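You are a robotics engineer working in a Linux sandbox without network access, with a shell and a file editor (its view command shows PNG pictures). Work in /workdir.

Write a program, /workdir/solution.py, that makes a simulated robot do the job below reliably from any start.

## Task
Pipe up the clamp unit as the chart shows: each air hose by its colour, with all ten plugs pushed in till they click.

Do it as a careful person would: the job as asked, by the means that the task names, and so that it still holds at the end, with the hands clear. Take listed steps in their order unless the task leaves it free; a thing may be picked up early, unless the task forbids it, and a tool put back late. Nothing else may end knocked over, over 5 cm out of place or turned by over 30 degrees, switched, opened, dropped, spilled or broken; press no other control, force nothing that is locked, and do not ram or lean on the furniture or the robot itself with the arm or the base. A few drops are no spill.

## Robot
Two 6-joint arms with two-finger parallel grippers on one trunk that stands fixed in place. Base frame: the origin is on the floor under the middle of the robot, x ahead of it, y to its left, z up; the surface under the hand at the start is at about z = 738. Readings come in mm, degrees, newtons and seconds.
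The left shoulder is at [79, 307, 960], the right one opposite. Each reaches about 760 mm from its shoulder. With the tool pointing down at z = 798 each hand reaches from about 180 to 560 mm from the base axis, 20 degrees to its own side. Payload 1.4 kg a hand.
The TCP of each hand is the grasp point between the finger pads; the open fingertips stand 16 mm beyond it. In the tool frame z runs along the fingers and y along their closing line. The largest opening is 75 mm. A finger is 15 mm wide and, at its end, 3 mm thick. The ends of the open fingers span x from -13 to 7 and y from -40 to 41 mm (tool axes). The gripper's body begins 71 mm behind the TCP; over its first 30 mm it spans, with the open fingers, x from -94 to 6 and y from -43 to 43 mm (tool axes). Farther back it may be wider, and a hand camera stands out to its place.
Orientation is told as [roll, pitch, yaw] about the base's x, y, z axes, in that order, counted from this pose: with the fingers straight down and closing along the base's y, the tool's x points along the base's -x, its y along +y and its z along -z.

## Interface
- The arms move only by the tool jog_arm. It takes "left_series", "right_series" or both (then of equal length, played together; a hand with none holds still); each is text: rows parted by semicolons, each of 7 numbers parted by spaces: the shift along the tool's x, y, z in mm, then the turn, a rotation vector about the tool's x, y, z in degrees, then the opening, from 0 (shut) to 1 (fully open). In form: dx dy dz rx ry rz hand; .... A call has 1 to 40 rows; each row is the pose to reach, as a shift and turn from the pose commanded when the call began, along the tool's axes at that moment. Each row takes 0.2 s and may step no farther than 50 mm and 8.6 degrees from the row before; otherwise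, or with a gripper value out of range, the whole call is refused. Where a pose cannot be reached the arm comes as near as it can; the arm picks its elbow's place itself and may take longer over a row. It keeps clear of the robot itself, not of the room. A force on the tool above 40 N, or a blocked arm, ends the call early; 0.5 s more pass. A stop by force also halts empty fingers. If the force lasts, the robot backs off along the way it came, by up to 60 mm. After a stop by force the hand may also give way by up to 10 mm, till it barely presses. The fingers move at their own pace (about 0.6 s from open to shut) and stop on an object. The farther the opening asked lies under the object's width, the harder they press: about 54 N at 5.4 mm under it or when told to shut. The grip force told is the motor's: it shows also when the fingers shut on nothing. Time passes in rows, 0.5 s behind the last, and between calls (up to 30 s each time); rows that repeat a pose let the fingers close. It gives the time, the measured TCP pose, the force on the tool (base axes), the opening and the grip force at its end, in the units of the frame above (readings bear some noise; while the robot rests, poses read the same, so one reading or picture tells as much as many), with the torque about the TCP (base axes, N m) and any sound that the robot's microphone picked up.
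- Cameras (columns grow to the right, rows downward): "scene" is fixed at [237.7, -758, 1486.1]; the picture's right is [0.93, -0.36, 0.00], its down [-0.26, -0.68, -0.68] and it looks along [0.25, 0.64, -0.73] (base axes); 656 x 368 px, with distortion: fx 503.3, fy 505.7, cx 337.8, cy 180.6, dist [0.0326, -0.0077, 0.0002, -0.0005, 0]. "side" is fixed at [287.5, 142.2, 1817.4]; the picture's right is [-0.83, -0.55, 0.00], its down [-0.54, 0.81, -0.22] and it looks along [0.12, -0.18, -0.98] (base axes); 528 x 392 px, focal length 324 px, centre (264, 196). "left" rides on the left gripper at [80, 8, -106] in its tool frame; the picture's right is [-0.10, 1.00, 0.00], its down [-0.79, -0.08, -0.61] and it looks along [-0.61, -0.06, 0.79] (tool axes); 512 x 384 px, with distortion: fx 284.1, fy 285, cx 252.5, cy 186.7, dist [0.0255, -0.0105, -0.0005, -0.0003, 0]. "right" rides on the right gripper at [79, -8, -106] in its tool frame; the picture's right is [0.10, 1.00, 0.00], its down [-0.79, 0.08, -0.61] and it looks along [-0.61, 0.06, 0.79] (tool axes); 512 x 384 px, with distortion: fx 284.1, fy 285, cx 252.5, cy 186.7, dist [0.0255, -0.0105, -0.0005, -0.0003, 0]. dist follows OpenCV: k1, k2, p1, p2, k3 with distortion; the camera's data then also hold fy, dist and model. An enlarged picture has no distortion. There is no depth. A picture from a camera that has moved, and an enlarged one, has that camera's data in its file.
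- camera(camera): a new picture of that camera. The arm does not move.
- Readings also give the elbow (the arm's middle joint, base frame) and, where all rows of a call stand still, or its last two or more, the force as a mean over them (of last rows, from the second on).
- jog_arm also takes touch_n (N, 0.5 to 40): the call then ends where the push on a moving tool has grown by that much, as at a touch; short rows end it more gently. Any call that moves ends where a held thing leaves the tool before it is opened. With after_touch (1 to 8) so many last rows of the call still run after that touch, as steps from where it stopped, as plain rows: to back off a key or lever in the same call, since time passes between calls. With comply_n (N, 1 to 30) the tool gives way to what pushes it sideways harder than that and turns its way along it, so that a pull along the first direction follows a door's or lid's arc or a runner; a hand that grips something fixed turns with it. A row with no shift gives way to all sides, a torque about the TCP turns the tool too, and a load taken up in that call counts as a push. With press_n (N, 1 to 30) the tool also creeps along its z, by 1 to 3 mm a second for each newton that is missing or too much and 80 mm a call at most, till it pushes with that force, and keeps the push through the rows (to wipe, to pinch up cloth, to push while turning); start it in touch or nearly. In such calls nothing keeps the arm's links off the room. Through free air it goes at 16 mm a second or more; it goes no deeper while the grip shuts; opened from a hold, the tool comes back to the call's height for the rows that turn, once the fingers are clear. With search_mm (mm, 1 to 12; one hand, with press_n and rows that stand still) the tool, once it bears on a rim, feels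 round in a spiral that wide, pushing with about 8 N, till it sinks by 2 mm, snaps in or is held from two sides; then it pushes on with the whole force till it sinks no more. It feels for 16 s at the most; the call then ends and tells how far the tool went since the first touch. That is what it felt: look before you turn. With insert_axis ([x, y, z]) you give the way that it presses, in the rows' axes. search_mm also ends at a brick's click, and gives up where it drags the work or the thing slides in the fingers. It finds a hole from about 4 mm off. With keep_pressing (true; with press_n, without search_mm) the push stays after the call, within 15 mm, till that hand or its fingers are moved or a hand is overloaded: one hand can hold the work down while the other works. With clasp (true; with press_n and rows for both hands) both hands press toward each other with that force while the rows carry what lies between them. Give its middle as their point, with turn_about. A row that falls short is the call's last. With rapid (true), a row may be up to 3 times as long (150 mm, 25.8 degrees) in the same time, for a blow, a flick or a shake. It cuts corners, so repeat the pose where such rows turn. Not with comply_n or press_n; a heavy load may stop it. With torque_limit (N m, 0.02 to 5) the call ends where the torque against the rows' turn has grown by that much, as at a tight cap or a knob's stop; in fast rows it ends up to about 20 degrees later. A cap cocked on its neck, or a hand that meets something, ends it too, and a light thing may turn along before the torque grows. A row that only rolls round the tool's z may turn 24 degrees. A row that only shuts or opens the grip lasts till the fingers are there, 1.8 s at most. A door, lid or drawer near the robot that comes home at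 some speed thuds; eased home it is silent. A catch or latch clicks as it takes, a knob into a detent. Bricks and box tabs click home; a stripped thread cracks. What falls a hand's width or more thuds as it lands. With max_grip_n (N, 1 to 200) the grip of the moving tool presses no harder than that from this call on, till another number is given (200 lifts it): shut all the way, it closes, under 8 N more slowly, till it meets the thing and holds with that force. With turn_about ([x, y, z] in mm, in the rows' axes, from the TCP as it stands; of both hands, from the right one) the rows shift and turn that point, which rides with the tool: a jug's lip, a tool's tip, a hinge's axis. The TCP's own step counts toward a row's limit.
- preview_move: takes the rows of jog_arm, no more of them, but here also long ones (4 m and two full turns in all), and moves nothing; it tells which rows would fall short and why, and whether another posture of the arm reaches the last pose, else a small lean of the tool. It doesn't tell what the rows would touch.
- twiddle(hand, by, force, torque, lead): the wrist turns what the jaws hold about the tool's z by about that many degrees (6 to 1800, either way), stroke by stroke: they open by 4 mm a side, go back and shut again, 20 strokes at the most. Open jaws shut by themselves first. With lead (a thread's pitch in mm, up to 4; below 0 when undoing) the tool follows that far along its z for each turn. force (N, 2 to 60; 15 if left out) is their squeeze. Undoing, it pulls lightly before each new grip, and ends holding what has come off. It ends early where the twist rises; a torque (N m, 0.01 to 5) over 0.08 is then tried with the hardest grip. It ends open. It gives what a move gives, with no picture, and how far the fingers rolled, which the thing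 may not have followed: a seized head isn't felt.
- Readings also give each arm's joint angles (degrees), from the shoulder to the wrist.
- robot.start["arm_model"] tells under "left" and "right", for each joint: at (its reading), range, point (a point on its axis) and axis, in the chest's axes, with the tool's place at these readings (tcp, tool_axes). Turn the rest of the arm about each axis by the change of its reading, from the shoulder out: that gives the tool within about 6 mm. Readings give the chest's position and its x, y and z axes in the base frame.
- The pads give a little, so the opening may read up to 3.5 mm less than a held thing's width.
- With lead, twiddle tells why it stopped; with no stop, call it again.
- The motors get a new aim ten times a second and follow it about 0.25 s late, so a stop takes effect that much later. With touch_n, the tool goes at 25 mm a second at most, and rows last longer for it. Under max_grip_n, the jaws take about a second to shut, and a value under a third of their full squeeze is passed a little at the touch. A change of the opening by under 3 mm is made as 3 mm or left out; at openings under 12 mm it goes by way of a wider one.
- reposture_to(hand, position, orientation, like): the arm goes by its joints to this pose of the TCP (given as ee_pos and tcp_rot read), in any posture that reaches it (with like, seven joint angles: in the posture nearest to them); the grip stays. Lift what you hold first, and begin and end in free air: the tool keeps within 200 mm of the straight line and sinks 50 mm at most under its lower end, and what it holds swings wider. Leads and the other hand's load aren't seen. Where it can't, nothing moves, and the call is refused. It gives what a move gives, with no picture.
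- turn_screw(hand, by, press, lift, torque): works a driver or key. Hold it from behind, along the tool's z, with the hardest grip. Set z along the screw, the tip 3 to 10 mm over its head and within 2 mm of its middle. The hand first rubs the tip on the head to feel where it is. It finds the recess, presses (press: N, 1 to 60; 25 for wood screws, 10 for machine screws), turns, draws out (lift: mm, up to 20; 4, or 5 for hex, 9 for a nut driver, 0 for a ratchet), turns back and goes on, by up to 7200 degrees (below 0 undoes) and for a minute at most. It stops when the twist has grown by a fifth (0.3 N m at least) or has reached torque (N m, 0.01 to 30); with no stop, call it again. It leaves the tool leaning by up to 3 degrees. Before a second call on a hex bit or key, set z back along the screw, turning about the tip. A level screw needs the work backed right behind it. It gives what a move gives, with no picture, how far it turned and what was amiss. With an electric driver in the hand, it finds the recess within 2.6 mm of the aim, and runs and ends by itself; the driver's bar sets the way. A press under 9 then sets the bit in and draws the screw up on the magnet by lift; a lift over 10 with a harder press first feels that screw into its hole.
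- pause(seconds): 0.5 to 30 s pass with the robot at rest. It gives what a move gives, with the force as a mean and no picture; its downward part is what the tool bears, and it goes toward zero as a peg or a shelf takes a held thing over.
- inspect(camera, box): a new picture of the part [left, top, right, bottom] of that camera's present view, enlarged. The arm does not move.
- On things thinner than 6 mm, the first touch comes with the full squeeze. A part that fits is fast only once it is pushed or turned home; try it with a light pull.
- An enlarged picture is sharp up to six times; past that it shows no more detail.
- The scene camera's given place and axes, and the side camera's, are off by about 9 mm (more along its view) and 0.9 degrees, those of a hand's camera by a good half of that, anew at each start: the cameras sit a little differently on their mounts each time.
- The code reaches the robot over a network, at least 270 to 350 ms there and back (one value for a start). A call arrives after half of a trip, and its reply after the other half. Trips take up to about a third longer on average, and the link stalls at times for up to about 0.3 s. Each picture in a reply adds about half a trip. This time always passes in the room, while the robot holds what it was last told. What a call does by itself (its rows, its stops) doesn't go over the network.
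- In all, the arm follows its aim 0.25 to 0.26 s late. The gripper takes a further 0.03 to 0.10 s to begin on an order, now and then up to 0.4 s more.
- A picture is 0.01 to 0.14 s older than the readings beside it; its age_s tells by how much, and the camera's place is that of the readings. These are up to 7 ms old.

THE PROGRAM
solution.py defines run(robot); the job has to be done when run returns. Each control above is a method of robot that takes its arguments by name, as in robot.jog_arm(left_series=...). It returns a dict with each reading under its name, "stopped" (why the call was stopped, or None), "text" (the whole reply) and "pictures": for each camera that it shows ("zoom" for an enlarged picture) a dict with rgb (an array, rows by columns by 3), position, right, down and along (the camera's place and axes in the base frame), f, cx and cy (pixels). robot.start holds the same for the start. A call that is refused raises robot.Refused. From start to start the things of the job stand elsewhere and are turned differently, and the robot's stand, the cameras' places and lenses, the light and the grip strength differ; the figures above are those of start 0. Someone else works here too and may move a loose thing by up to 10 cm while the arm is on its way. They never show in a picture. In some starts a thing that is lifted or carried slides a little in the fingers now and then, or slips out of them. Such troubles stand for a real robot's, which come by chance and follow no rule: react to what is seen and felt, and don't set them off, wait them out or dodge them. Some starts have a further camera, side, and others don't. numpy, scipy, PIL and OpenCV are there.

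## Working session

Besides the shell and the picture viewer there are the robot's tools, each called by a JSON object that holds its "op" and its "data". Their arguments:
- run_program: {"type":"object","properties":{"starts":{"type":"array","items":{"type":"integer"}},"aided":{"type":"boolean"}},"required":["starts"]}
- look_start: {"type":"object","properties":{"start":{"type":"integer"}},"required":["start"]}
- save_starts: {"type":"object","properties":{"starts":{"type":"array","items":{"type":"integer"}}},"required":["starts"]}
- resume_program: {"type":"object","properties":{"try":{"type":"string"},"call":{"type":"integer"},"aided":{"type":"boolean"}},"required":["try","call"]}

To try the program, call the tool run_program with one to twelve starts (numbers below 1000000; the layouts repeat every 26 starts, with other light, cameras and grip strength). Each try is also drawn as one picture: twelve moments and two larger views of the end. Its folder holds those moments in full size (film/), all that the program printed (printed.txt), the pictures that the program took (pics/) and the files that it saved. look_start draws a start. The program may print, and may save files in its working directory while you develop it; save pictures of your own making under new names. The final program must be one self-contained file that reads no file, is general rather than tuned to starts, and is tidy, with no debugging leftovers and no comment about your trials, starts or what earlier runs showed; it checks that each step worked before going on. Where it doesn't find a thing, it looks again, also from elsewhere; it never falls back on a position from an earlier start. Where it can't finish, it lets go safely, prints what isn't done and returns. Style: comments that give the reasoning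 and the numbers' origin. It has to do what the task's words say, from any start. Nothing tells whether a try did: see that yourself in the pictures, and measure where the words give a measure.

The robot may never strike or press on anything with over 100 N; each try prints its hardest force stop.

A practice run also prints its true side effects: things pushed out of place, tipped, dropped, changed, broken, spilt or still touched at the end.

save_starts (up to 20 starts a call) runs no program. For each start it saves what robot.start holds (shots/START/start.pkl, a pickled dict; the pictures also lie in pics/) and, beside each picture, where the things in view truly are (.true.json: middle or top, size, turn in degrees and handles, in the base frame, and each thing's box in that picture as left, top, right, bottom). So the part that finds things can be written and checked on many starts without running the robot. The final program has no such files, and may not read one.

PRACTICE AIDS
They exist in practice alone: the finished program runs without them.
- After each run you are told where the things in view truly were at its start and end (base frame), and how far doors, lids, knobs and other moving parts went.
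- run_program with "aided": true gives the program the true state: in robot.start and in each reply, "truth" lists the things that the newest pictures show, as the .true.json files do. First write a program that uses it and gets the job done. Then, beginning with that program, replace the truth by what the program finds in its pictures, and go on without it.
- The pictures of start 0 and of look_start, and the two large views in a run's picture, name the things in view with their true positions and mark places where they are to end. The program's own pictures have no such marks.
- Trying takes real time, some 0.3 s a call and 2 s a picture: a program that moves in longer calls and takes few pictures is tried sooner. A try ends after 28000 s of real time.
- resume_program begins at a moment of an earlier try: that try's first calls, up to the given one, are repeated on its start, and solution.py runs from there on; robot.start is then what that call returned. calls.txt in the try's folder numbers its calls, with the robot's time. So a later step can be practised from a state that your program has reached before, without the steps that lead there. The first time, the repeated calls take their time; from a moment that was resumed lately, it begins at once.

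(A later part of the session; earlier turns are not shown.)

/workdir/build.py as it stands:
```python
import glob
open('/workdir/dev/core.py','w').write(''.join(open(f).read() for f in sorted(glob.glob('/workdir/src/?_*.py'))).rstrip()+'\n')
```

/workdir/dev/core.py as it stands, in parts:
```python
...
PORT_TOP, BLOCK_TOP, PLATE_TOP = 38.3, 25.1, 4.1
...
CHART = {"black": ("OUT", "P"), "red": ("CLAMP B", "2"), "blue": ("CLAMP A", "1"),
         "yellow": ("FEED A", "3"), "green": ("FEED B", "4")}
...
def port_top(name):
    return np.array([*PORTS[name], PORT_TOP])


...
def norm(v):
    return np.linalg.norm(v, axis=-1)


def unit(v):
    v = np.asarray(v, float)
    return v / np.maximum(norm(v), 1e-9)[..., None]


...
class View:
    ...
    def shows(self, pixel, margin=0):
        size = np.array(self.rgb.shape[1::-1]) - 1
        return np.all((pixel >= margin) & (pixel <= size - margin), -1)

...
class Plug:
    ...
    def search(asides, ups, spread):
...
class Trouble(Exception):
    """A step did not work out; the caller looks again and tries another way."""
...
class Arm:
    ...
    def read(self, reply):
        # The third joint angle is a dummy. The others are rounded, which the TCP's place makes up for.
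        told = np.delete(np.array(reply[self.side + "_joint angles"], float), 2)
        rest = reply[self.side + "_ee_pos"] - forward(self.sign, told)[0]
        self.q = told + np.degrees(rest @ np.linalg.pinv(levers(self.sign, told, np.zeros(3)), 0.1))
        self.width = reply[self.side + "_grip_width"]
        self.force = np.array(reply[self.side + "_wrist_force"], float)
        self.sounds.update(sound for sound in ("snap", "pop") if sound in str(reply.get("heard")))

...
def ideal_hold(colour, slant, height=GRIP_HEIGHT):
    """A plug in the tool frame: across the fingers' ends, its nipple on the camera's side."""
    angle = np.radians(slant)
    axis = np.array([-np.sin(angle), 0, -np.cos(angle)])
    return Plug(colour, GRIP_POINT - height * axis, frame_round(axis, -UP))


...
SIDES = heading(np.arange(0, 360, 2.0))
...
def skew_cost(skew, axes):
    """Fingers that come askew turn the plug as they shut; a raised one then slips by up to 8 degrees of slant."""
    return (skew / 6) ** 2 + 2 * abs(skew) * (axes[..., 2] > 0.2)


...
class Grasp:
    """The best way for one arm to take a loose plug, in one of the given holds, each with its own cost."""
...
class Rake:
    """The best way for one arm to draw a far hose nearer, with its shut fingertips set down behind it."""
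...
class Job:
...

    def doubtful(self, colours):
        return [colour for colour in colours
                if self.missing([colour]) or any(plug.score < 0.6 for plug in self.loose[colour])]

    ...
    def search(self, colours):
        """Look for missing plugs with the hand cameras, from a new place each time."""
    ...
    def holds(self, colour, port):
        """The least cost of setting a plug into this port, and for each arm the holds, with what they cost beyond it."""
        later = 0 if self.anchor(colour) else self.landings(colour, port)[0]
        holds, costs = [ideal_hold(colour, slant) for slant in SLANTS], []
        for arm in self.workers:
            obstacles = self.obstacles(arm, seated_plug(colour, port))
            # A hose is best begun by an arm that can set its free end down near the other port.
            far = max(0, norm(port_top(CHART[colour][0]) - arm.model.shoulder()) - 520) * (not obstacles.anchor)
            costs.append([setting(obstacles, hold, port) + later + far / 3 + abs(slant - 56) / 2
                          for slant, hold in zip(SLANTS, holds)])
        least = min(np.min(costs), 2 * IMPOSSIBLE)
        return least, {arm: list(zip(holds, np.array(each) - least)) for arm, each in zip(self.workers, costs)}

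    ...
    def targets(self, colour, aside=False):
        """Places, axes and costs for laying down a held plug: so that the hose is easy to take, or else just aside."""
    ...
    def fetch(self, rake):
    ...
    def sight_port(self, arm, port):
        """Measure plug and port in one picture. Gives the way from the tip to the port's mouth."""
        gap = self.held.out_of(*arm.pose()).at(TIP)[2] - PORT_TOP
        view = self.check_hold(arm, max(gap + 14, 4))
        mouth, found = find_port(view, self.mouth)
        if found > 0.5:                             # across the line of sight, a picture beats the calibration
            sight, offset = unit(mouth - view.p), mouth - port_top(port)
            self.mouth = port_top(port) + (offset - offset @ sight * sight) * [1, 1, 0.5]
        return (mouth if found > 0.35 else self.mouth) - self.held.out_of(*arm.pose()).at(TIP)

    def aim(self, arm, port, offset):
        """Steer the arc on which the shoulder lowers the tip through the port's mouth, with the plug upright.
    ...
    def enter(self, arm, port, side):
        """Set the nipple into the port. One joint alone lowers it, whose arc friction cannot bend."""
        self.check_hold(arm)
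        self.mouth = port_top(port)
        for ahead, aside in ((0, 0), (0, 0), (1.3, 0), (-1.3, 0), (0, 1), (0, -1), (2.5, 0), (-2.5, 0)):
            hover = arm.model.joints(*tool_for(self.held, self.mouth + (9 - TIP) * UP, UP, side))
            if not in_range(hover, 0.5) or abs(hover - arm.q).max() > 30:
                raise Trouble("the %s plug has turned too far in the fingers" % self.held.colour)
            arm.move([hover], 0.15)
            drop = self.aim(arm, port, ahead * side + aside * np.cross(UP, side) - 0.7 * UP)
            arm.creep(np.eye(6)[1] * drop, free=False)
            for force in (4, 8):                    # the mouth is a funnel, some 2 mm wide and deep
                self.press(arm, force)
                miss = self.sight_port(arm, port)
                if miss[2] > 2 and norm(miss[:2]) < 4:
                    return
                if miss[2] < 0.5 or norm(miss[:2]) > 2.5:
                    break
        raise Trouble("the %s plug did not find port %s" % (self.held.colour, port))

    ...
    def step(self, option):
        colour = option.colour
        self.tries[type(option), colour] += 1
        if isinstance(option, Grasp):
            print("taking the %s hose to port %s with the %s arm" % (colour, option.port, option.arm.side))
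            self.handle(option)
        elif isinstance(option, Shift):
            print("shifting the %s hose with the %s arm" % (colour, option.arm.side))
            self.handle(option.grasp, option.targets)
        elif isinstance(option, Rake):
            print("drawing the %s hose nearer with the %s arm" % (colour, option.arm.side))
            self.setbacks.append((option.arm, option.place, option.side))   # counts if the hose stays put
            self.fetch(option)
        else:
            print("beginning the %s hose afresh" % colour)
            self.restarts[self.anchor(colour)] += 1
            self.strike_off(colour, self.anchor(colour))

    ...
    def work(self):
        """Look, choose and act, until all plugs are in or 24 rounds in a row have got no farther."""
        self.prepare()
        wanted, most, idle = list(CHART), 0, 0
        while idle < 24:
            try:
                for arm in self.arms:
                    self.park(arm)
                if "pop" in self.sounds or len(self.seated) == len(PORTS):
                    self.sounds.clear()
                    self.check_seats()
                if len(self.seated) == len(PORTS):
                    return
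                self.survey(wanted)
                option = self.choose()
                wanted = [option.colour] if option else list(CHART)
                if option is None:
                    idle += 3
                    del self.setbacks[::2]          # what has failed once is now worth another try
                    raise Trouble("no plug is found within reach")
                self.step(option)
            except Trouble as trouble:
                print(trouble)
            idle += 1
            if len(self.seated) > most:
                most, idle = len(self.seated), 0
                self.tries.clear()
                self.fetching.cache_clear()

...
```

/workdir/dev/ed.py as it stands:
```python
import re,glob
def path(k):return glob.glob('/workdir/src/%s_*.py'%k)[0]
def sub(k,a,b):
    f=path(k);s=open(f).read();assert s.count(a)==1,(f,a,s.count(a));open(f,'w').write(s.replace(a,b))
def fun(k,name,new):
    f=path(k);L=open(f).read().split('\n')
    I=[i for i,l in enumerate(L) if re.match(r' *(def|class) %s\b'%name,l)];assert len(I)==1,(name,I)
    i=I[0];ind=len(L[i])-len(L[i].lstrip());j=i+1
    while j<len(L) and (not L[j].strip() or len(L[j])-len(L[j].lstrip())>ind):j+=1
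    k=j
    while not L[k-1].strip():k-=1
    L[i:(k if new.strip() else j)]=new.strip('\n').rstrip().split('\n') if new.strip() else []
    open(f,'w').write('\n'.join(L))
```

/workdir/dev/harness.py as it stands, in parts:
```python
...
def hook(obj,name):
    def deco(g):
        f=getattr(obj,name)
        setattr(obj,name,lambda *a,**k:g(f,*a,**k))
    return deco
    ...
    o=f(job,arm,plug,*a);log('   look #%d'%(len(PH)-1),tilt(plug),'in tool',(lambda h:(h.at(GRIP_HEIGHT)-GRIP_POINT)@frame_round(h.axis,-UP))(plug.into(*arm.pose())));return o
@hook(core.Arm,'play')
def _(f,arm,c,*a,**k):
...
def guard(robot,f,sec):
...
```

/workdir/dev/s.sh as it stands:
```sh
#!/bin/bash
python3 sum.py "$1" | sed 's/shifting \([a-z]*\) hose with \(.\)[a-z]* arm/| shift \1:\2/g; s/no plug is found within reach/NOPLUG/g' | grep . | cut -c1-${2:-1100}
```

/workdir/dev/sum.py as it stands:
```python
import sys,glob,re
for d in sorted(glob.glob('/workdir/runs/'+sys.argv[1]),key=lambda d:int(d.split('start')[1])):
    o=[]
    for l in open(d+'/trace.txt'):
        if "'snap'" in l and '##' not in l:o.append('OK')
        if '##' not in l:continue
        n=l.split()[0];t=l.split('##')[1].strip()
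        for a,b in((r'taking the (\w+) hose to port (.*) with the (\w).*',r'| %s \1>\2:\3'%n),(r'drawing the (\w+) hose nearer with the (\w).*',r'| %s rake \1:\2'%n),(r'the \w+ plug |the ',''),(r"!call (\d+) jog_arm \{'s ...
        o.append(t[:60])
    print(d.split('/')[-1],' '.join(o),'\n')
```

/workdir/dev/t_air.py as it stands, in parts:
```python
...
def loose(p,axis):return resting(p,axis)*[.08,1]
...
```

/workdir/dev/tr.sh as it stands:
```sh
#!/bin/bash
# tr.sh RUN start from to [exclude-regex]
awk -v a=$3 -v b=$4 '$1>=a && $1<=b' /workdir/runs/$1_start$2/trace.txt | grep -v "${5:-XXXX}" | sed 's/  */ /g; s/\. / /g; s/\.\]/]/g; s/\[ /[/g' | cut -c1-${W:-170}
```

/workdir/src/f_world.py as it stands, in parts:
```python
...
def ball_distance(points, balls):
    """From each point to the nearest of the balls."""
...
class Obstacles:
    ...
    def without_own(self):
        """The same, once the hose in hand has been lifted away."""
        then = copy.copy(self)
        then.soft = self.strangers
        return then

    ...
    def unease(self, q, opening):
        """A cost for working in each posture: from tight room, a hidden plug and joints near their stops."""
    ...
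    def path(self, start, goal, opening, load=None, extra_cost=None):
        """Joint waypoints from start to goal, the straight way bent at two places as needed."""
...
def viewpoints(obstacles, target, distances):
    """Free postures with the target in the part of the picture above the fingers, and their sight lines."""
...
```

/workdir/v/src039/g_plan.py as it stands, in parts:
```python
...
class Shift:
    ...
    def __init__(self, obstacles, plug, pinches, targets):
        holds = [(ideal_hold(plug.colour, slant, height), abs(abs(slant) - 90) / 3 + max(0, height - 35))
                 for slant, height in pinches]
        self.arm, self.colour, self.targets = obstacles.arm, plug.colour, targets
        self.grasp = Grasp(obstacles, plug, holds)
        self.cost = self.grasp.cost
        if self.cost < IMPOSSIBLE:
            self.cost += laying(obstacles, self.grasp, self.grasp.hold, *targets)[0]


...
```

```bash
cd /workdir/dev; ./s.sh '048_start547' 1500; W=150 ./tr.sh 048 547 0 2000 "\[\]\|creep\|move\|hold #\|look\|survey" | grep -n "" | awk 'NR>0' | grep -i " port \[\|##" | awk '{print}' | grep -B1 -A1 "\-[6-9]\.[0-9] \|1[0-9]\.[0-9]" | grep -v "^--" | sed -n 1,90p
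```

```text
048_start547 | 65 blue>1:r OK | 120 blue>CA:r has turned too far in fingers has turned too far in fingers has turned too far in fingers does not go into port CA | 210 blue>CA:r has turned too far in fingers something keeps from port CA OK | 309 red>2:r OK | 367 red>CB:r OK | 413 black>P:r OK | 465 black>OUT:r OK | shift green:r | 543 yellow>3:r OK | 597 yellow>FA:r OK | 641 green>4:r OK | 714 green>FB:r OK all ten plugs have clicked in 
8: 97 227 port [-0.7 -1.1 -1.5] f0.76 TIP [-0.6 -0.4 -2.4] lean [1.3 -0.7] F [1.7 -1.2 5.8]
17:105 241 port [0.9 -1 1 ] f0.84 TIP [-0.4 0.4 -12.9] lean [-0 -0.4] F [-2.1 0.7 1 ]
19:120 251 ## taking the blue hose to port CLAMP A with the right arm
21:138 292 port [-5.1 -10.5 2 ] f0.65 TIP [4 13.2 -8.3] lean [0.7 -0.7] F [-1.6 -6.1 0.6]
22:140 296 port [-0.9 -12.9 -0.3] f0.38 TIP [-3 -2 9.8] lean [2.4 1.4] F [-0.5 -2.9 1.2]
23:142 300 port [0.3 -11.1 0.3] f0.50 TIP [-4.4 -5.6 3.2] lean [2 1.5] F [0.1 9.9 0.7]
24:144 304 port [-0.1 -12.7 1.1] f0.40 TIP [-0.4 2.2 1.6] lean [0.6 -1.1] F [0.2 -6.5 0.1]
25:146 307 port [-0.2 -11.1 0.7] f0.50 TIP [1 -2.3 3.2] lean [-0.1 1.1] F [0.4 5.1 0.3]
26:148 311 port [0 -11.3 0.3] f0.54 TIP [0.3 -0.1 2.5] lean [0.3 -0.1] F [-0.7 0.3 0.1]
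28:151 317 port [-6.2 -10.1 0.2] f0.68 TIP [6.4 7.3 -12.9] lean [0.2 -2.1] F [0.6 2.1 4.9]
29:151 317 ## the blue plug has turned too far in the fingers
35:166 346 port [0 0 0] f0.20 TIP [-0.4 -3.3 7.2] lean [0.6 1 ] F [-1 -4.2 0.4]
36:168 350 port [-10 -10.3 1.1] f0.68 TIP [9.7 7.7 5.2] lean [0.3 0.6] F [0.6 7.7 0.7]
37:170 353 port [-9.2 -11.2 1.6] f0.73 TIP [2.6 2.9 8.7] lean [0.4 0.7] F [1.1 11.6 0.5]
38:172 357 port [-10.2 -12.1 1.5] f0.76 TIP [0.6 -0.3 9.1] lean [1.4 0.5] F [-0.1 9.6 1.3]
39:174 361 port [-9 -12 1.3] f0.64 TIP [-0.7 -1.8 4 ] lean [1.2 2.3] F [1 5.2 1.8]
41:177 367 port [0.7 -11.4 0.2] f0.34 TIP [-10.7 1.5 -8.1] lean [1.3 1.2] F [-0.1 0.8 5.7]
42:177 367 ## the blue plug has turned too far in the fingers
44:183 379 port [-7.3 -10.1 0.9] f0.71 TIP [5.8 6.6 10.4] lean [1.3 1.1] F [-0.1 0.7 1.8]
45:185 382 port [-0.1 -11.9 0.3] f0.49 TIP [-6.4 -1.5 3.4] lean [0.2 0.9] F [-0.1 -0.5 0.9]
46:187 386 port [-0.5 -10.8 -0.1] f0.54 TIP [-0.1 -5.2 8.2] lean [-2.1 3.1] F [2.5 8.7 0.7]
47:189 390 port [0.4 -11.1 0.2] f0.55 TIP [-0.2 -1.8 6.2] lean [-2 1] F [-0.5 3.2 1.2]
49:192 396 port [0.1 -12.6 0.4] f0.52 TIP [-0.8 8.8 -12.9] lean [-0.8 -1.3] F [2 2.4 6.5]
50:192 396 ## the blue plug has turned too far in the fingers
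54:210 419 ## taking the blue hose to port CLAMP A with the right arm
56:230 463 port [0 0 0] f0.28 TIP [0.6 -1.7 11.1] lean [0.1 0.6] F [0.6 -0.7 1.8]
57:232 466 port [0 0 0] f0.33 TIP [0.8 -2.4 5.3] lean [0.2 1.4] F [0.5 3.6 1 ]
58:234 470 port [-10.6 -10.5 1.7] f0.73 TIP [10.6 5.8 9.9] lean [0.2 1.8] F [1.7 9.4 -0.5]
59:236 474 port [0.4 -10.4 0 ] f0.31 TIP [-11.6 -0.3 4.2] lean [0.2 0.4] F [1.7 11 1.9]
60:238 478 port [0.2 -10.8 -0.2] f0.40 TIP [-4.9 -1.6 5.4] lean [-0 1.2] F [-1 3.3 1.1]
61:240 482 port [0.6 -10.3 0 ] f0.49 TIP [-2.2 -1.5 4.8] lean [-1.3 1.9] F [-0.4 0.5 1.8]
62:242 486 port [0.1 -10.1 0.4] f0.42 TIP [-0.9 -6.4 11.5] lean [-2.2 3.5] F [0.7 7.4 0.2]
63:244 490 port [1.4 -10.8 0.7] f0.41 TIP [-1.1 2.1 1.5] lean [0.7 -0 ] F [-2.3 -6.8 0 ]
64:246 494 port [0 -10.7 0.7] f0.48 TIP [-0.6 -0.3 2.4] lean [0.5 1.6] F [-0.8 -0.5 0 ]
66:249 500 port [-0.6 -9.9 -1.9] f0.40 TIP [1.4 0.8 0.6] lean [-0.8 0.9] F [-1.7 -7.2 7.8]
67:249 500 ## the blue plug has turned too far in the fingers
69:256 514 port [-8.3 -10.2 1.4] f0.71 TIP [9.2 9.9 5.3] lean [-0 0.1] F [-0.9 -2.7 1 ]
70:258 518 port [-0.6 -11.7 0.3] f0.52 TIP [-7.1 -0.6 4.4] lean [-0.1 0.9] F [0.5 11.7 0.6]
71:260 522 port [0.7 -11.1 -0 ] f0.39 TIP [-2.1 -2.5 5.9] lean [0.1 0.5] F [-0.1 3 1.4]
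72:262 525 port [0.3 -11 0.4] f0.55 TIP [-2.2 -2.8 1.5] lean [-0.4 0.8] F [0.3 11.2 0.7]
73:264 529 port [-0.2 -11.3 0.2] f0.53 TIP [-0.8 -1.4 1.6] lean [-0.9 -0.1] F [1.1 11.5 2.1]
74:266 533 port [-0.3 -11.2 -0.1] f0.50 TIP [-0.5 -5.2 5.5] lean [-0.9 0.7] F [1.3 9.4 0.7]
75:268 537 port [-2.5 -12.1 1.2] f0.62 TIP [1.8 4.4 -5.7] lean [-0.9 -0.6] F [-0.4 0.4 0.4]
76:270 541 port [-1.1 -12.1 3.3] f0.58 TIP [1 3.5 -5.8] lean [-0.9 0.3] F [-0.6 -8.4 -3.1]
77:272 545 port [-12.2 -12.9 1.5] f0.76 TIP [11.6 -4.8 13.5] lean [-0.8 1.7] F [-0.2 11.9 0.4]
78:272 545 ## something keeps the blue plug from port CLAMP A
85:287 572 port [1.2 0.5 -1.8] f0.67 TIP [0.1 0.8 -2 ] lean [-0.2 -1.5] F [1.8 -0.5 5.7]
94:295 587 port [2.6 -0.3 0.9] f0.83 TIP [0.4 0.1 -12.9] lean [-0.1 -0.8] F [-1.3 2.1 1.5]
96:309 600 ## taking the red hose to port 2 with the right arm
105:345 694 port [-0.3 -1.4 -1.7] f0.68 TIP [-1.1 -0.5 -2.1] lean [1.1 -0.3] F [2.5 -1.6 4.7]
115:354 709 port [0 -1.4 0.7] f0.89 TIP [-0.3 0.1 -12.8] lean [1 -1.1] F [-0.2 -0.5 -0.2]
117:367 719 ## taking the red hose to port CLAMP B with the right arm
123:392 774 port [0.6 -1.9 -1.3] f0.80 TIP [0.2 0.1 -3.5] lean [-0.3 1.7] F [0.2 -2.3 4.4]
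132:400 788 port [1.7 -2.2 1.4] f0.80 TIP [0.6 -0.2 -12.8] lean [-0.4 1.9] F [0.5 0.2 1.1]
134:413 804 ## taking the black hose to port P with the right arm
141:445 889 port [-1.3 -0.9 -1.5] f0.69 TIP [-0.7 -0.4 -2.3] lean [0.9 -1.4] F [2.5 -2.6 3.8]
151:454 905 port [0.5 -1.5 0.8] f0.71 TIP [-0.4 0.1 -12.7] lean [0.7 -1.7] F [-0.5 0.2 1.3]
153:465 915 ## taking the black hose to port OUT with the right arm
183:579 1151 port [-0.3 -1.5 -1.2] f0.77 TIP [-0.6 -0.3 -2.6] lean [0.7 -1.6] F [2.8 -1.2 4.4]
193:588 1168 port [0.8 -1.3 0.8] f0.93 TIP [-0 0.1 -12.7] lean [0.8 -1.6] F [-1.1 -0.2 1.5]
195:597 1178 ## taking the yellow hose to port FEED A with the right arm
201:624 1233 port [0.2 -0.8 -0.8] f0.76 TIP [-0.4 0.5 -2.2] lean [0.5 -0.1] F [0.1 -0.5 5.2]
211:633 1250 port [0.8 -1.1 1 ] f0.75 TIP [-0.2 -0 -13.1] lean [0.6 -0.4] F [-1 1.9 1.4]
213:641 1262 ## taking the green hose to port 4 with the right arm
245:741 1497 port [-0.3 -1.3 -2.2] f0.69 TIP [-0.5 0.1 -2.6] lean [0.3 -0.7] F [1.6 -1.1 8.2]
255:750 1512 port [1.5 -2.1 0.7] f0.76 TIP [-0.3 -0.1 -13.1] lean [0.9 -0.1] F [-0.8 0.1 1 ]
266:774 1525 ## all ten plugs have clicked in
```

```bash
cd /workdir/dev; cat > e.py <<'EOF'
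from ed import *
sub('h','''        if found > 0.5:                             # across the line of sight, a picture beats the calibration
            sight, offset = unit(mouth - view.p), mouth - port_top(port)
            self.mouth = port_top(port) + (offset - offset @ sight * sight) * [1, 1, 0.5]
''','''        if found > 0.5:                             # along the line of sight, a sound calibration beats a picture
            sight, offset = unit(mouth - view.p), mouth - port_top(port)
            across = offset - offset @ sight * sight
            self.mouth = port_top(port) + (across if norm(across) < 5 else offset) * [1, 1, 0.5]
''')
sub('h','''raise Trouble("the %s plug has turned too far in the fingers" % self.held.colour)''','''raise Trouble("port %s is out of reach for the %s plug as it is held" % (port, self.held.colour))''')
sub('h','''            self.fetch(option)
''','''            self.distrust(self.loose[colour])
            self.fetch(option)
''')
sub('h','''    def doubtful(self, colours):''','''    def distrust(self, plugs):
        """These plugs are forgotten, unless the fixed cameras see them again."""
        for plug in plugs:
            plug.score = 0

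    def doubtful(self, colours):''')
sub('h','''                    raise Trouble("no plug is found within reach")''','''                    self.distrust(plug for colour in CHART for plug in self.loose[colour] if plug.score < 0.6)
                    raise Trouble("no plug is found within reach")''')
EOF
python3 e.py; cd ..; python3 build.py; awk 'length>120{print FILENAME": "FNR": "$0}' src/*.py; python3 - <<'EOF'
import ast,re,collections
s=open('/workdir/dev/core.py').read();t=ast.parse(s)
names=[n.name for n in ast.walk(t) if isinstance(n,(ast.FunctionDef,ast.ClassDef))]
for n in t.body:
    if isinstance(n,ast.Assign):
        for x in ast.walk(n.targets[0]):
            if isinstance(x,ast.Name):names.append(x.id)
    if isinstance(n,(ast.Import,ast.ImportFrom)):names+=[a.asname or a.name for a in n.names]
for n in set(names):
    if len(re.findall(r'\b%s\b'%n,s))<2:print('unused',n)
at=collections.Counter(re.findall(r'\.(\w+)',s))
for n in set(re.findall(r'self\.(\w+)',s)):
    if at[n]<2 and not re.search('def %s'%n,s):print('attr',n)
for f in ast.walk(t):
    if isinstance(f,ast.FunctionDef):
        st={x.id for x in ast.walk(f) if isinstance(x,ast.Name) and isinstance(x.ctx,ast.Store)}|{a.arg for a in f.args.args}
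        ld={x.id for x in ast.walk(f) if isinstance(x,ast.Name) and isinstance(x.ctx,ast.Load)}
        u=st-ld-{'_','self'}
        if u:print(f.name,u)
EOF
```

```text
src/f_world.py: 179:         blend = np.stack([np.interp(1.5 - 1.5 * np.cos(np.linspace(0, np.pi, 34)), range(4), row) for row in np.eye(4)], 1)
src/g_plan.py: 85:     return 1.5 * np.maximum(0, short) ** 2 + np.maximum(0, short + 25) ** 2 / 25 + np.maximum(0, abs(swing) - 110) ** 2 / 10
src/g_plan.py: 115:         self.cost = obstacles.unease(self.q, self.opening) + skew_cost(skew, axes) + aside ** 2 / 2 + 10 * self.short ** 2
src/g_plan.py: 120:         self.cost[good] += 0.5 * obstacles.unease(self.above[good], self.opening) + 30 * np.clip(2 - caught.min(1), 0, 6)
src/g_plan.py: 149:                 self.q, self.above, self.spot, self.grounded = reach.q[k], reach.above[k], reach.spots[k], reach.grounded[k]
src/g_plan.py: 210:     return Grasp(obstacles, plug, [(ideal_hold(plug.colour, slant, height), abs(abs(slant) - 90) / 3 + max(0, height - 35))
src/h_job.py: 129:         options = np.vstack([viewpoints(obstacles, np.array([20, y, BLOCK_TOP]), (240, 310))[0] for y in (-100, 0, 100)])
src/h_job.py: 144:         """A fixed camera posed in the unit's frame: roughly by an arm's calibration, then on the marks that it shows."""
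src/h_job.py: 285:         """The least cost of setting a plug into this port, and for each arm the holds, with what they cost beyond it."""
src/h_job.py: 316:         """Empty ports in which the free end of a begun hose can wait, unlatched, for the other arm; with their costs."""
src/h_job.py: 362:         """For a hose begun from each of this port's SIDES: the cost of finishing it, and the best way for its free end."""
src/h_job.py: 366:         # The end comes down some 10 degrees off the aim. From a bad lane it can be shifted, from beyond them all hardly.
src/h_job.py: 399:             yield from (Rake(self.obstacles(arm, self.loose[colour][0]).without_own(), colour, self.curves[colour], others) for arm in self.workers)
src/h_job.py: 402:         """Kinds of step that get on with this hose: for each a cost, and the steps, which are planned only if need be."""
src/h_job.py: 428:         """Its cost and port. That is the manifold's if possible, for from there the free end rests within easy reach."""
src/h_job.py: 447:         return min(cost, *(150 + Rake(then.obstacles(arm), colour, self.curves[colour], []).cost for arm in self.workers))
src/h_job.py: 450:         """The least cost of getting at all the hoses and open ports, if this hose comes next after those that are done."""
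attr SLACK
attr DROOP_PER_TORQUE
attr force
attr PLAY
```

```bash
cd /workdir; cat src/g_plan.py
```

```text
# ---------------------------------------------------------------------------
# Ways to take a plug and to set it into a port.
# ---------------------------------------------------------------------------
SLANTS = (50, 52, 55, 58, 62)       # between fingers and plug; at 58 the camera sees the plug square on
SKEWS = (0, 14, -14, 28, -28)   # with more, the hexagon would wedge between the pads by its corners
OPENING = 32.0                  # 7 mm to spare on each side of a plug
IMPOSSIBLE = 900.0              # a cost
GRIP_POINT = np.array([-3.0, 0, 11.5])              # where a plug's axis passes between the pads
FINGER_CORNERS = np.array([[-6, 0, 16.3], [7, 0, 16.3]])
GRIP_HEIGHT = 2.5               # on the plug; it keeps the fingertips 3.5 mm off the port when the plug is home
SPAN = 332.0                    # from plug to plug of a lying hose

# Slants and grip heights that serve to shift a hose, though not to set its plug in. A plug holds
# the first bit of its hose off the table, and a slanting hand sees the plug from farther along.
HOSE_PINCHES = ((90, 35), (105, 35), (75, 35), (120, 35), (60, 47), (52, 58))
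PLUG_PINCHES = ((90, 4), (105, 4), (75, 4), (64, 4))
BACK_PINCHES = ((-90, 4), (-108, 4), (-72, 4))      # with the hose on the camera's side


def ideal_hold(colour, slant, height=GRIP_HEIGHT):
    """A plug in the tool frame: across the fingers' ends, its nipple on the camera's side."""
    angle = np.radians(slant)
    axis = np.array([-np.sin(angle), 0, -np.cos(angle)])
    return Plug(colour, GRIP_POINT - height * axis, frame_round(axis, -UP))


def tool_for(held, p, axis, towards):
    """The tool pose that puts the held plug at p with this axis, the hand lying in the given direction."""
    R = frame_round(axis, towards) @ frame_round(held.axis, -UP).T
    return p - R @ held.p, R


def heading(degrees):
    return apply(about(2, np.radians(degrees)), [1.0, 0, 0])


SIDES = heading(np.arange(0, 360, 2.0))


def from_above(axes, roll):
    """Directions square to these axes, rolled about them out of the highest."""
    return apply(turn(np.c_[roll] * axes), frame_round(axes, UP)[..., 0])


def way_out(R):
    """The direction in which open fingers leave a plug: back and up, but not sideways."""
    return unit(UP - R[..., 2, 1:2] * R[..., 1] - R[..., 2])


def lies_flat(plug):
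    return abs(plug.axis[2]) < 0.15 and plug.p[2] < FLAT_RADIUS + 3


def grip_height(hold):
    return (GRIP_POINT - hold.p) @ hold.axis


def skew_cost(skew, axes):
    """Fingers that come askew turn the plug as they shut; a raised one then slips by up to 8 degrees of slant."""
    return (skew / 6) ** 2 + 2 * abs(skew) * (axes[..., 2] > 0.2)


def berth(hold):
    """How far round the plug the hand has to keep from the way that a begun hose takes to its other port.

    Nearer, the hose bends into the slot between the fingers and is drawn taut over the hand's body.
    Their back edges have a slant of 47 degrees; each degree more lets the hose clear them by three more."""
    return np.interp(angle_between(hold.axis, -UP), (50, 62), (88, 58))


def winding(obstacles, hold, now, then):
    """A cost for going from one pose to another, each given by the plug's place and axis and the hand's side.

    A hand that crosses the way of a begun hose winds it round itself. Nor can it go round by the side
    that faces away from the shoulder: the wrist does not roll so far."""
    if not obstacles.anchor:                        # half a turn makes a hose that is begun afresh lean the other way
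        return 80 * (now[1][..., 2] > 0.9) * (1 + np.sum(now[2] * then[2], -1))
    anchor = port_top(obstacles.anchor)
    middle = hold.axis[0] * (anchor - obstacles.arm.model.shoulder())
    hand, later = (bearing(apply(turn(unit(np.cross(axes, UP)) * angle_between(axes, UP)[..., None]), sides), middle)
                   for _, axes, sides in (now, then))
    swing = bearing(anchor - then[0], anchor - now[0])                  # near half a turn it might go either way round
    angle = (hand - bearing(anchor - now[0], middle)) % 360 + later - hand - swing
    short = berth(hold) - np.minimum(angle, 360 - angle)
    return 1.5 * np.maximum(0, short) ** 2 + np.maximum(0, short + 25) ** 2 / 25 + np.maximum(0, abs(swing) - 110) ** 2 / 10


def onward(obstacles, hold, costs, port, places, axes, sides):
    """The cost of going on from each of these grasps. With a port to go to, costs holds one for each of the SIDES."""
    if port is None:
        return costs
    now = [each[..., None, :] for each in (places, axes, sides)]
    return (costs + winding(obstacles, hold, now, (port_top(port), UP, SIDES))).min(-1)


class Reach:
    """The open hand set round each of many plugs, or round one from many sides. A skew adds to the arm's reach."""

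    def __init__(self, obstacles, hold, places, axes, sides, skew):
        radius = CORNER_RADIUS if grip_height(hold) < NECK else HOSE_RADIUS
        self.opening = OPENING + 1.5 * (radius - CORNER_RADIUS) + 0.4 * abs(skew)
        R = tool_for(hold, places, apply(turn(skew * sides), axes), sides)[1]
        spots = places + grip_height(hold) * axes
        p = spots - R @ GRIP_POINT
        # A hand that leans sideways meets the table with its lower finger. That finger then
        # comes up to 4 mm nearer to the plug; beyond this the hand has to stop short.
        corners = np.vstack([FINGER_CORNERS + [0, side * (self.opening / 2 + 2.5), 0] for side in (-1, 1)])
        sunk, lean = np.maximum(0, 0.7 - p[:, 2] - (R[:, 2] @ corners.T).min(1)), R[:, 2, 1]
        aside = np.clip(sunk * lean / (lean ** 2 + 0.01), -4, 4)
        self.short = (sunk - aside * lean) / np.maximum(sides[:, 2], 0.1)
        p += aside[:, None] * R[..., 1] + self.short[:, None] * sides
        p[self.short > 3.5] = np.nan
        self.spots, self.grounded = apply(np.swapaxes(R, 1, 2), spots - p), sunk > 0
        self.q, self.above = (obstacles.arm.model.joints(p + back * way_out(R), R) for back in (0, 40))
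        self.cost = obstacles.unease(self.q, self.opening) + skew_cost(skew, axes) + aside ** 2 / 2 + 10 * self.short ** 2
        good = self.cost < IMPOSSIBLE
        between = np.array([(x, y, z) for x, z in ((4, 14), (-5, 14), (-16, 6), (-30, -6))
                            for y in np.linspace(-0.5, 0.5, 8) * self.opening])
        caught = ball_distance(p[good, None] + between @ np.swapaxes(R[good], 1, 2), obstacles.strangers)
        self.cost[good] += 0.5 * obstacles.unease(self.above[good], self.opening) + 30 * np.clip(2 - caught.min(1), 0, 6)
        self.cost[~good] = np.inf


class Grasp:
    """The best way for one arm to take a loose plug, in one of the given holds, each with its own cost."""

    def __init__(self, obstacles, plug, holds, port=None, near=None):
        self.arm, self.plug, self.holds, self.port, self.cost = obstacles.arm, plug, holds, port, np.inf
        self.colour, self.place = plug.colour, np.r_[plug.p[:2], FLAT_RADIUS] if lies_flat(plug) else plug.p
        self.axis = axis = unit(plug.axis * [1, 1, 0]) if lies_flat(plug) else plug.axis
        roll = np.arange(0, 360, 5.0)
        sides = heading(roll) @ frame_round(axis, plug.R[:, 0]).T
        side_costs = (obstacles.bad_luck(self.place, sides) + 10 * (1 - sides[:, 2])
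                      + 3 * np.sin(np.radians(6 * roll)) ** 2)          # the pads meet flats or corners squarely
        holds = [(hold, side_costs + onward(obstacles, hold, costs, port, self.place, axis, sides))
                 for hold, costs in holds]
        for skew, (hold, costs) in itertools.product(SKEWS, holds):
            if costs.min() + skew_cost(skew, axis) > min(self.cost, IMPOSSIBLE):
                continue
            reach = Reach(obstacles, hold, self.place, axis, sides, skew)
            cost = reach.cost + costs
            if port_of(plug) in CHART[plug.colour]:                     # it may have to be pulled out of its latch
                cost += pulling(self.arm, reach.q, hold)
            if near is not None:
                cost += 0.3 * np.nan_to_num(abs(reach.q - near).max(1))
            k = cost.argmin()
            if cost[k] < self.cost:
                self.cost, self.side, self.hold, self.opening = cost[k], sides[k], hold, reach.opening
                self.q, self.above, self.spot, self.grounded = reach.q[k], reach.above[k], reach.spots[k], reach.grounded[k]


def lanes(obstacles):
    """Places and axes for a plug whose hose is laid down afresh, with a cost for lying near other things."""
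    if obstacles.anchor:
        foot, outward = port_top(obstacles.anchor) * [1, 1, 0], heading(np.arange(-75, 76, 5.0))
        places, axes = foot + LANDING * outward + LANDED_HEIGHT * UP, unit(UP - outward)
        line = np.concatenate([np.linspace(places + TIP * axes, places - TIP * axes, 4, axis=1),
                               np.linspace(30 * outward, 130 * outward, 20, axis=1) + foot + 152 * UP], 1)
        keep = (abs(places[:, 1]) < 330) & (places[:, 0] > UNIT_EDGE)
    else:
        x, y, angle, end = grid(range(140, 320, 12), range(-310, 430, 24), range(-30, 31, 10), (-90, 90))
        places, axes = np.c_[x, y, np.full(len(x), FLAT_RADIUS)], heading(angle + end)
        line = np.linspace(places + TIP * axes, places + (SPAN - TIP) * axes, 26, axis=1)
        keep = np.all(abs((places + SPAN * axes)[:, :2] - [228, 55]) < [92, 366], 1)    # between unit and chart
    costs = (np.clip(22 - ball_distance(line[keep], obstacles.strangers), 0, 22) ** 2).sum(1) / 40
    return places[keep], axes[keep], costs


def rolls_for(axes, most):
    """How far the hand may be rolled about plugs with these axes. A raised one can be held from the side."""
    most = 120 if axes[0, 2] > 0.1 else most
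    return np.linspace(-most, most, 2 * int(np.ceil(most / 15)) + 1)


def ease_of_taking(obstacles, holds, port, places, axes, costs):
    """Adds to each lane's cost that of taking the plug from there. Lanes that cannot be among the best are left out."""
    lane, roll = grid(range(len(costs)), rolls_for(axes, 10))
    totals, lane = np.full(len(costs), np.inf), lane.astype(int)
    places, axes = places[lane], axes[lane]
    sides = from_above(axes, roll)
    holds = holds if obstacles.anchor else holds[3:]            # a flatter hand would all but touch the table
    hold, later = min(((hold, onward(obstacles, hold, each, port, places, axes, sides)) for hold, each in holds),
                      key=lambda option: np.minimum(option[1], IMPOSSIBLE).mean())
    costs = costs[lane] + later + obstacles.bad_luck(places, sides)
    for skew in SKEWS:
        rows = costs + skew_cost(skew, axes[0]) < np.minimum(totals[lane], min(totals.min() + 60, IMPOSSIBLE))
        if rows.any():
            reach = Reach(obstacles, hold, places[rows], axes[rows], sides[rows], skew)
            # The plug will lie some 10 mm off, so the elbow should keep some reach in store.
            stretch = np.maximum(0, 55 - np.nan_to_num(reach.q[:, 2])) ** 2 / 20
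            np.minimum.at(totals, lane[rows], costs[rows] + reach.cost + stretch)
    return totals


def laying(obstacles, grasp, hold, places, axes, costs):
    """Cost and posture of the best way to lay a plug, which this grasp has taken, at one of these places."""
    options = []
    for roll in rolls_for(axes, 42):
        sides = from_above(axes, roll)
        q = obstacles.arm.model.joints(*tool_for(hold, places + (4 + min(abs(roll), 40) / 8) * UP, axes, sides))
        cost = (costs + obstacles.without_own().unease(q, OPENING) / 2 + obstacles.bad_luck(places, sides)
                + winding(obstacles, hold, (grasp.place, grasp.axis, grasp.side), (places, axes, sides))
                + min(abs(roll), 40) / 5 + np.nan_to_num(abs(q - grasp.q)[:, 5]) / 20)
        options.append((cost.min(), q[cost.argmin()]))
    return min(options, key=lambda option: option[0])


def pinching(obstacles, plug, pinches):
    """The best of these pinches for taking a hose at this plug."""
    return Grasp(obstacles, plug, [(ideal_hold(plug.colour, slant, height), abs(abs(slant) - 90) / 3 + max(0, height - 35))
                                   for slant, height in pinches])


class Shift:
    """The best way for one arm to take a hose at this plug by one of the pinches, and to lay it in one of the lanes."""

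    def __init__(self, obstacles, plug, pinches, targets):
        self.arm, self.colour, self.targets = obstacles.arm, plug.colour, targets
        self.grasp = pinching(obstacles, plug, pinches)
        self.cost = self.grasp.cost
        if self.cost < IMPOSSIBLE:
            self.cost += laying(obstacles, self.grasp, self.grasp.hold, *targets)[0]


class Rake:
    """The best way for one arm to draw a far hose nearer, with its shut fingertips set down behind it."""

    def __init__(self, obstacles, colour, curve, other_curves):
        self.arm, self.colour, self.cost = obstacles.arm, colour, np.inf
        for k, share in itertools.product(range(2, len(curve) - 2, 3), (1, 0.55)):
            across = unit(np.cross(UP, curve[k + 2] - curve[k - 2]))
            way = unit(-np.sign(across[0]) * across - [1, 0, 0])
            start = curve[k] * [1, 1, 0] - 16 * way
            length = share * min((start[0] - 165) / -way[0], 220)       # nearer, the ports would be in the hand's way
            if length < 40 or curve[k, 2] > 25:
                continue
            steps = np.arange(0, length, 4)
            met = steps[ball_distance(start + np.outer(steps, way), as_balls(other_curves, 0)) < 12]
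            if len(met) and met[0] > 70:                                # stop short of the next hose if that helps
                length, met = met[0] - 25, []
            stroke = start + np.outer(np.linspace(0, length, 8), way)
            q = self.postures(obstacles, np.vstack([start + 35 * UP + 10 * way, stroke, stroke[-1] + 45 * UP]))
            room = 0 if q is None else obstacles.gaps(q, 0.0)[2].min()
            if room < 15:                                               # the camera would hook into an arch
                continue
            cost = (obstacles.unease(q, 0.0).mean() / 2 + (k - len(curve) // 2) ** 2 / 8 + 150 * (len(met) > 0)
                    + 1500 / length + max(0, 40 - room) ** 2 / 5 + obstacles.bad_luck(start, way))
            if cost < self.cost:
                self.cost, self.place, self.side, self.q = cost, start, way, q

    def postures(self, obstacles, places):
        """For each place of the fingertips the steepest hand that reaches it, its flat side towards the hose."""
        model = self.arm.model
        out = unit((places - model.shoulder()) * [1, 1, 0])[:, None]
        pitch = np.radians(np.arange(0, 58, 0.25))[:, None]
        options = []
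        for flip in (1, -1):
            R = frame_round(np.sin(pitch) * out - np.cos(pitch) * UP, flip * np.cross(UP, out))
            q = model.joints(places[:, None] + 4.4 * UP - 13 * R[..., 2], R)
            merit = np.where(in_range(q, 4), np.minimum(q[..., 2], 45) - 10 * pitch[:, 0], -np.inf)
            if np.isfinite(merit.max(1)).all():
                options.append(q[np.arange(len(q)), merit.argmax(1)])
        return min(options, key=lambda q: obstacles.unease(q, 0.0).sum(), default=None)


class Restart:
    """Giving up a begun hose whose free end is not to be had: its plug will be pulled out and set in afresh."""

    def __init__(self, colour):
        self.colour, self.cost = colour, 0


def push_lead(arm, q, point, force):
    """How far the command has to lead the joints for this point of the tool to push with this force."""
    return levers(arm.sign, q, point) @ (arm.model.axes @ force) / 1000 / STIFFNESS


def bear_down(arm, q, held, force, askance=0.0):
    """The lead that pushes the held plug down, and by the share askance away from the robot.

    The command then lies far beyond the hand, and the robot has to accept that pose, too: so its room is told."""
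    lead = push_lead(arm, q, held.at(COLLAR), force * (askance * arm.model.axes[0] - UP))
    lead += arm.lead(np.clip(lead, -1, 1))
    return lead, np.min([self_clearance(arm, q + share * lead) for share in (0.4, 0.7, 1)], 0)


def overreach(arm, q, command):
    """Over 1 where the robot, after half a second, takes the arm for blocked: at 195 mm or 27 degrees of lead."""
    shift = forward(arm.sign, command)[0] - forward(arm.sign, q)[0]
    return np.maximum(norm(shift) / 195, abs(command - q).max(-1) / 27)


def pulling(arm, q, held):
    """A cost for postures in which the robot would not let the arm pull this plug with 20 N."""
    q = np.nan_to_num(q)
    lead, room = bear_down(arm, q, held, -20)
    return np.minimum(300, 400 * np.maximum(0, overreach(arm, q, q + lead) - 1) + 10 * np.maximum(0, -room))


def setting(obstacles, held, port):
    """The cost of setting this plug into the port with the hand on each of the SIDES."""
    arm = obstacles.arm
    p, R = tool_for(held, seated_plug(held.colour, port).p, UP, SIDES)
    q = arm.model.joints(p, R)
    cost = obstacles.unease(q, OPENING) + 0.3 * obstacles.unease(arm.model.joints(p + 40 * UP, R), OPENING)
    valid = cost < IMPOSSIBLE
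    q = q[valid]
    lead, room = bear_down(arm, q, held, 28)        # a plug takes up to 25 N
    cost[valid] += (100 * np.maximum(0, 6 - bear_down(arm, q, held, 28, 0.28)[1]) + 2 * np.maximum(0, 10 - room)
                    + 100 * np.maximum(0, overreach(arm, q, q + lead) - 1) ** 2)
    return np.where(cost < IMPOSSIBLE, cost + obstacles.bad_luck(port_top(port), SIDES), np.inf)


def hanging_end(axes):
    """From a held plug with this axis to the tip of the one that hangs from it, as a weighted elastic rod bends."""
    return 110 * unit(axes * [1, 1, 0]) - (200 + 1.07 * angle_between(axes, UP))[..., None] * UP


def over_port(arm, held, port, side):
    return arm.model.joints(*tool_for(held, seated_plug(held.colour, port).p + 45 * UP, UP, side))


def leaning(obstacles, held, spot, outward, later):
    """A posture, not far from the later one, in which the hose leans outward and would hang down to about this spot."""
    rng = np.random.default_rng(0)
    # What is tried: the plug's tilt, the way that it leans, the hand's roll about it, and a miss of the spot.
    lowest, highest = (15, -360, -105, -300, -300, -300), (90, 360, 105, 300, 300, 300)
    trials = rng.uniform(lowest, highest, (30000, 6))
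    trials[:, 3:] *= rng.uniform(0, 0.6, (len(trials), 1))
    for scatter in (12, 5, 0):
        tilt, way, roll, miss = *trials.T[:3], trials[:, 3:]
        axes = turn(tilt[:, None] * heading(way + 90)) @ UP
        q = obstacles.arm.model.joints(*tool_for(held, spot + miss - hanging_end(axes), axes, from_above(axes, roll)))
        cost = ((angle_between(heading(way), outward) / 12) ** 2 + norm(miss) / 2 + 0.3 * abs(q - later).max(1)
                + np.maximum(0, min(0, UNIT_EDGE - spot[0]) - miss[:, 0]) + np.maximum(0, 40 - tilt))
        best = np.argsort(np.where(in_range(q, 5), cost, np.inf))[:1000]
        cost = np.nan_to_num(cost[best]) + obstacles.unease(q[best], OPENING)
        best = best[np.argsort(cost)[:20]]
        trials = np.clip(np.tile(trials[best], (200, 1)) + scatter * rng.normal(size=(4000, 6)), lowest, highest)
    return q[best[0]] if cost.min() < IMPOSSIBLE else later
```

```bash
cd /workdir/dev; sed -n 170,184p ../src/f_world.py; cat > e.py <<'EOF'
from ed import *
sub('g','''    return 1.5 * np.maximum(0, short) ** 2 + np.maximum(0, short + 25) ** 2 / 25 + np.maximum(0, abs(swing) - 110) ** 2 / 10
''','''    return (1.5 * np.maximum(0, short) ** 2 + np.maximum(0, short + 25) ** 2 / 25
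            + np.maximum(0, abs(swing) - 110) ** 2 / 10)
''')
sub('g','''        self.cost = obstacles.unease(self.q, self.opening) + skew_cost(skew, axes) + aside ** 2 / 2 + 10 * self.short ** 2
''','''        self.cost = obstacles.unease(self.q, self.opening) + skew_cost(skew, axes) + aside ** 2 / 2 + 10 * short ** 2
''')
sub('g','''        self.short = (sunk - aside * lean) / np.maximum(sides[:, 2], 0.1)
        p += aside[:, None] * R[..., 1] + self.short[:, None] * sides
        p[self.short > 3.5] = np.nan''','''        short = (sunk - aside * lean) / np.maximum(sides[:, 2], 0.1)
        p += aside[:, None] * R[..., 1] + short[:, None] * sides
        p[short > 3.5] = np.nan''')
sub('g','''        caught = ball_distance(p[good, None] + between @ np.swapaxes(R[good], 1, 2), obstacles.strangers)
        self.cost[good] += 0.5 * obstacles.unease(self.above[good], self.opening) + 30 * np.clip(2 - caught.min(1), 0, 6)
''','''        gap = ball_distance(p[good, None] + between @ np.swapaxes(R[good], 1, 2), obstacles.strangers).min(1)
        self.cost[good] += 0.5 * obstacles.unease(self.above[good], self.opening) + 30 * np.clip(2 - gap, 0, 6)
''')
sub('g','''                self.q, self.above, self.spot, self.grounded = reach.q[k], reach.above[k], reach.spots[k], reach.grounded[k]
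''','''                self.q, self.above = reach.q[k], reach.above[k]
                self.spot, self.grounded = reach.spots[k], reach.grounded[k]
''')
sub('g','''    return Grasp(obstacles, plug, [(ideal_hold(plug.colour, slant, height), abs(abs(slant) - 90) / 3 + max(0, height - 35))
                                   for slant, height in pinches])
''','''    holds = [(ideal_hold(plug.colour, slant, height), abs(abs(slant) - 90) / 3 + max(0, height - 35))
             for slant, height in pinches]
    return Grasp(obstacles, plug, holds)
''')
sub('g','''SLANTS = (50, 52, 55, 58, 62)       # between''','''SLANTS = (50, 52, 55, 58, 62)   # between''')
sub('h','''        options = np.vstack([viewpoints(obstacles, np.array([20, y, BLOCK_TOP]), (240, 310))[0] for y in (-100, 0, 100)])
''','''        places = np.array([(20, y, BLOCK_TOP) for y in (-100, 0, 100)])
        options = np.vstack([viewpoints(obstacles, place, (240, 310))[0] for place in places])
''')
sub('h','''A fixed camera posed in the unit's frame: roughly by an arm's calibration, then on the marks that it shows.''','''A fixed camera posed in the unit's frame: roughly by an arm's calibration, then on the marks in view.''')
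sub('h','''The least cost of setting a plug into this port, and for each arm the holds, with what they cost beyond it.''','''The least cost of setting a plug into this port, and for each arm the holds, with their extra costs.''')
sub('h','''Empty ports in which the free end of a begun hose can wait, unlatched, for the other arm; with their costs.''','''Empty ports, with their costs, in which a begun hose's free end can wait unlatched for the other arm.''')
sub('h','''For a hose begun from each of this port's SIDES: the cost of finishing it, and the best way for its free end.''','''For a hose begun from each of this port's SIDES: the cost of finishing it, and where to lay its free end.''')
sub('h','''# The end comes down some 10 degrees off the aim. From a bad lane it can be shifted, from beyond them all hardly.''','''# The end comes down some 10 degrees off the aim. From a bad lane it can be shifted, from beyond them hardly.''')
sub('h','''            yield from (Rake(self.obstacles(arm, self.loose[colour][0]).without_own(), colour, self.curves[colour], others) for arm in self.workers)
''','''            for arm in self.workers:
                obstacles = self.obstacles(arm, self.loose[colour][0]).without_own()
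                yield Rake(obstacles, colour, self.curves[colour], others)
''')
sub('h','''Kinds of step that get on with this hose: for each a cost, and the steps, which are planned only if need be.''','''Kinds of step that get on with this hose: for each a cost, and the steps, planned only if need be.''')
sub('h','''Its cost and port. That is the manifold's if possible, for from there the free end rests within easy reach.''','''Its cost and port: the manifold's if possible, for from there the free end rests within easy reach.''')
sub('h','''        return min(cost, *(150 + Rake(then.obstacles(arm), colour, self.curves[colour], []).cost for arm in self.workers))
''','''        rakes = [Rake(then.obstacles(arm), colour, self.curves[colour], []) for arm in self.workers]
        return min(cost, 150 + min(rake.cost for rake in rakes))
''')
sub('h','''The least cost of getting at all the hoses and open ports, if this hose comes next after those that are done.''','''The least cost of getting at all hoses and open ports, if this hose follows those that are done.''')
sub('f','''        blend = np.stack([np.interp(1.5 - 1.5 * np.cos(np.linspace(0, np.pi, 34)), range(4), row) for row in np.eye(4)], 1)
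''','''        stations = 1.5 - 1.5 * np.cos(np.linspace(0, np.pi, 34))
        blend = np.stack([np.interp(stations, range(4), row) for row in np.eye(4)], 1)
''')
sub('e','''        self.force = np.array(reply[self.side + "_wrist_force"], float)
''','')
s=open('harness.py').read()
s=s.replace("@hook(core.Arm,'play')","""@hook(core.Arm,'read')
def _(f,arm,reply):f(arm,reply);arm.force=np.array(reply[arm.side+'_wrist_force'],float)
@hook(core.Arm,'play')""")
open('harness.py','w').write(s)
EOF
python3 e.py; grep -n "\.short" ../src/*.py; cd ..; python3 build.py; awk 'length>120{print FILENAME": "FNR": "$0}' src/*.py
cat > solution.py <<'EOF'
import sys;sys.path.insert(0,'/workdir/dev')
import harness,core
def run(robot):harness.guard(robot,lambda r,k:core.run(r),4500)
EOF
cd dev; cat s2.sh; (time timeout 500 ./s2.sh 45500) 2>&1 | tail -20; ls ../runs | grep 045
```

```text
        cost = self.unease(q.reshape(-1, 6), opening).reshape(len(lengths), -1)
        cost = (cost[:4].sum(0) + np.minimum(cost[4:], 300).sum(0) / 2 + 60 * norm(turns) - 30 * ways[:, 2]
                + 8 * self.bad_luck(p, ways))
        return (q[3, cost.argmin()], ways[cost.argmin()]) if np.isfinite(cost.min()) else (None, None)

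    def path(self, start, goal, opening, load=None, extra_cost=None):
        """Joint waypoints from start to goal, the straight way bent at two places as needed."""
        arm, rng = self.arm, np.random.default_rng(len(self.setbacks))
        p, R = arm.model.tool(np.linspace(start, goal, 4))
        blend = np.stack([np.interp(1.5 - 1.5 * np.cos(np.linspace(0, np.pi, 34)), range(4), row) for row in np.eye(4)], 1)

        def judge(bends):
            corners = np.concatenate([np.broadcast_to(start, (len(bends), 1, 6)), bends,
                                      np.broadcast_to(goal, (len(bends), 1, 6))], 1)
            q = blend @ corners
#!/bin/bash
export OMP_NUM_THREADS=1 OPENBLAS_NUM_THREADS=1; python3 sim.py $1 $3 > ../v/s1.txt 2>&1 & python3 sim.py $2 $3 > ../v/s2.txt 2>&1; wait; cat ../v/s1.txt ../v/s2.txt
Traceback (most recent call last):
  File "/workdir/dev/sim.py", line 66, in <module>
    j=make(k,int(sys.argv[2]) if sys.argv[2:] else 0);t=time.time()
  File "/workdir/dev/sim.py", line 58, in make
    K=load('%03d_start%d'%(k//1000,k%1000))[1];f=thaw(K,0);H={c:[p.p for p in f.loose[c]] if len(f.loose[c])==2 else B[k%1000%26][1][c] for c in CHART};f.curves={}
      ~~~~^^^^^^^^^^^^^^^^^^^^^^^^^^^^^^^^^
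  File "/workdir/dev/util.py", line 19, in load
    PH,K=pickle.load(open(glob.glob(f'/workdir/runs/{run}/log.pkl')[0],'rb'))
                          ~~~~~~~~~~~~~~~~~~~~~~~~~~~~~~~~~~~~~~~~~^^^
IndexError: list index out of range
Traceback (most recent call last):
  File "/workdir/dev/sim.py", line 65, in <module>
    for k in map(int,sys.argv[1].split(',')):
                     ~~~~~~~~^^^
IndexError: list index out of range

real	0m1.149s
user	0m0.900s
sys	0m0.104s
045_start502
045_start574
045_start600
045_start601
045_start602
045_start603
045_start604
045_start605
045_start607
045_start608
045_start609
045_start610
```

```bash
cd /workdir/dev; (time timeout 500 ./s2.sh 45600 45601) 2>&1 | tail -20; sed -n 1,30p ../src/f_world.py >/dev/null; python3 -c "
import os;os.chdir('/tmp')
import sys;sys.path.insert(0,'/workdir/dev');import harness;print('ok')"
```

```text
45600 n=10 [450 364 519 412 416] 109+129s | red>2:l 11 s-130 @33 | red>CB:l 9 s102 | blu>CA:l 7 s118 @-53 | blu>1:l 37 s130 !phi113/d193 | bla>P:l 13 s-134 @46 | bla>OT:l 115 s84 | yel>3:l 40 s-140 @-42 | yel>FA:r 4 s-86 | gre Shift:l 89 | gre>4:l 19 s-140 @-6 | gre>FB:r 7 s-108
45601 n=10 [226 177 177 331 166] 72+65s | gre>4:r 14 s136 @-35 | gre>FB:r 8 s-124 | red>2:r 4 s150 @56 | red>CB:l 6 s68 | blu>1:l 12 s114 @2 | blu>CA:l 8 s82 | yel>3:r 47 s144 @-20 | yel Shift:r 49 @22 | yel>FA:l 28 s70 !phi120/d191 | bla>P:r 3 s150 @12 | bla>OT:l 7 s62

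real	3m58.902s
user	5m8.516s
sys	0m14.568s
ok
```

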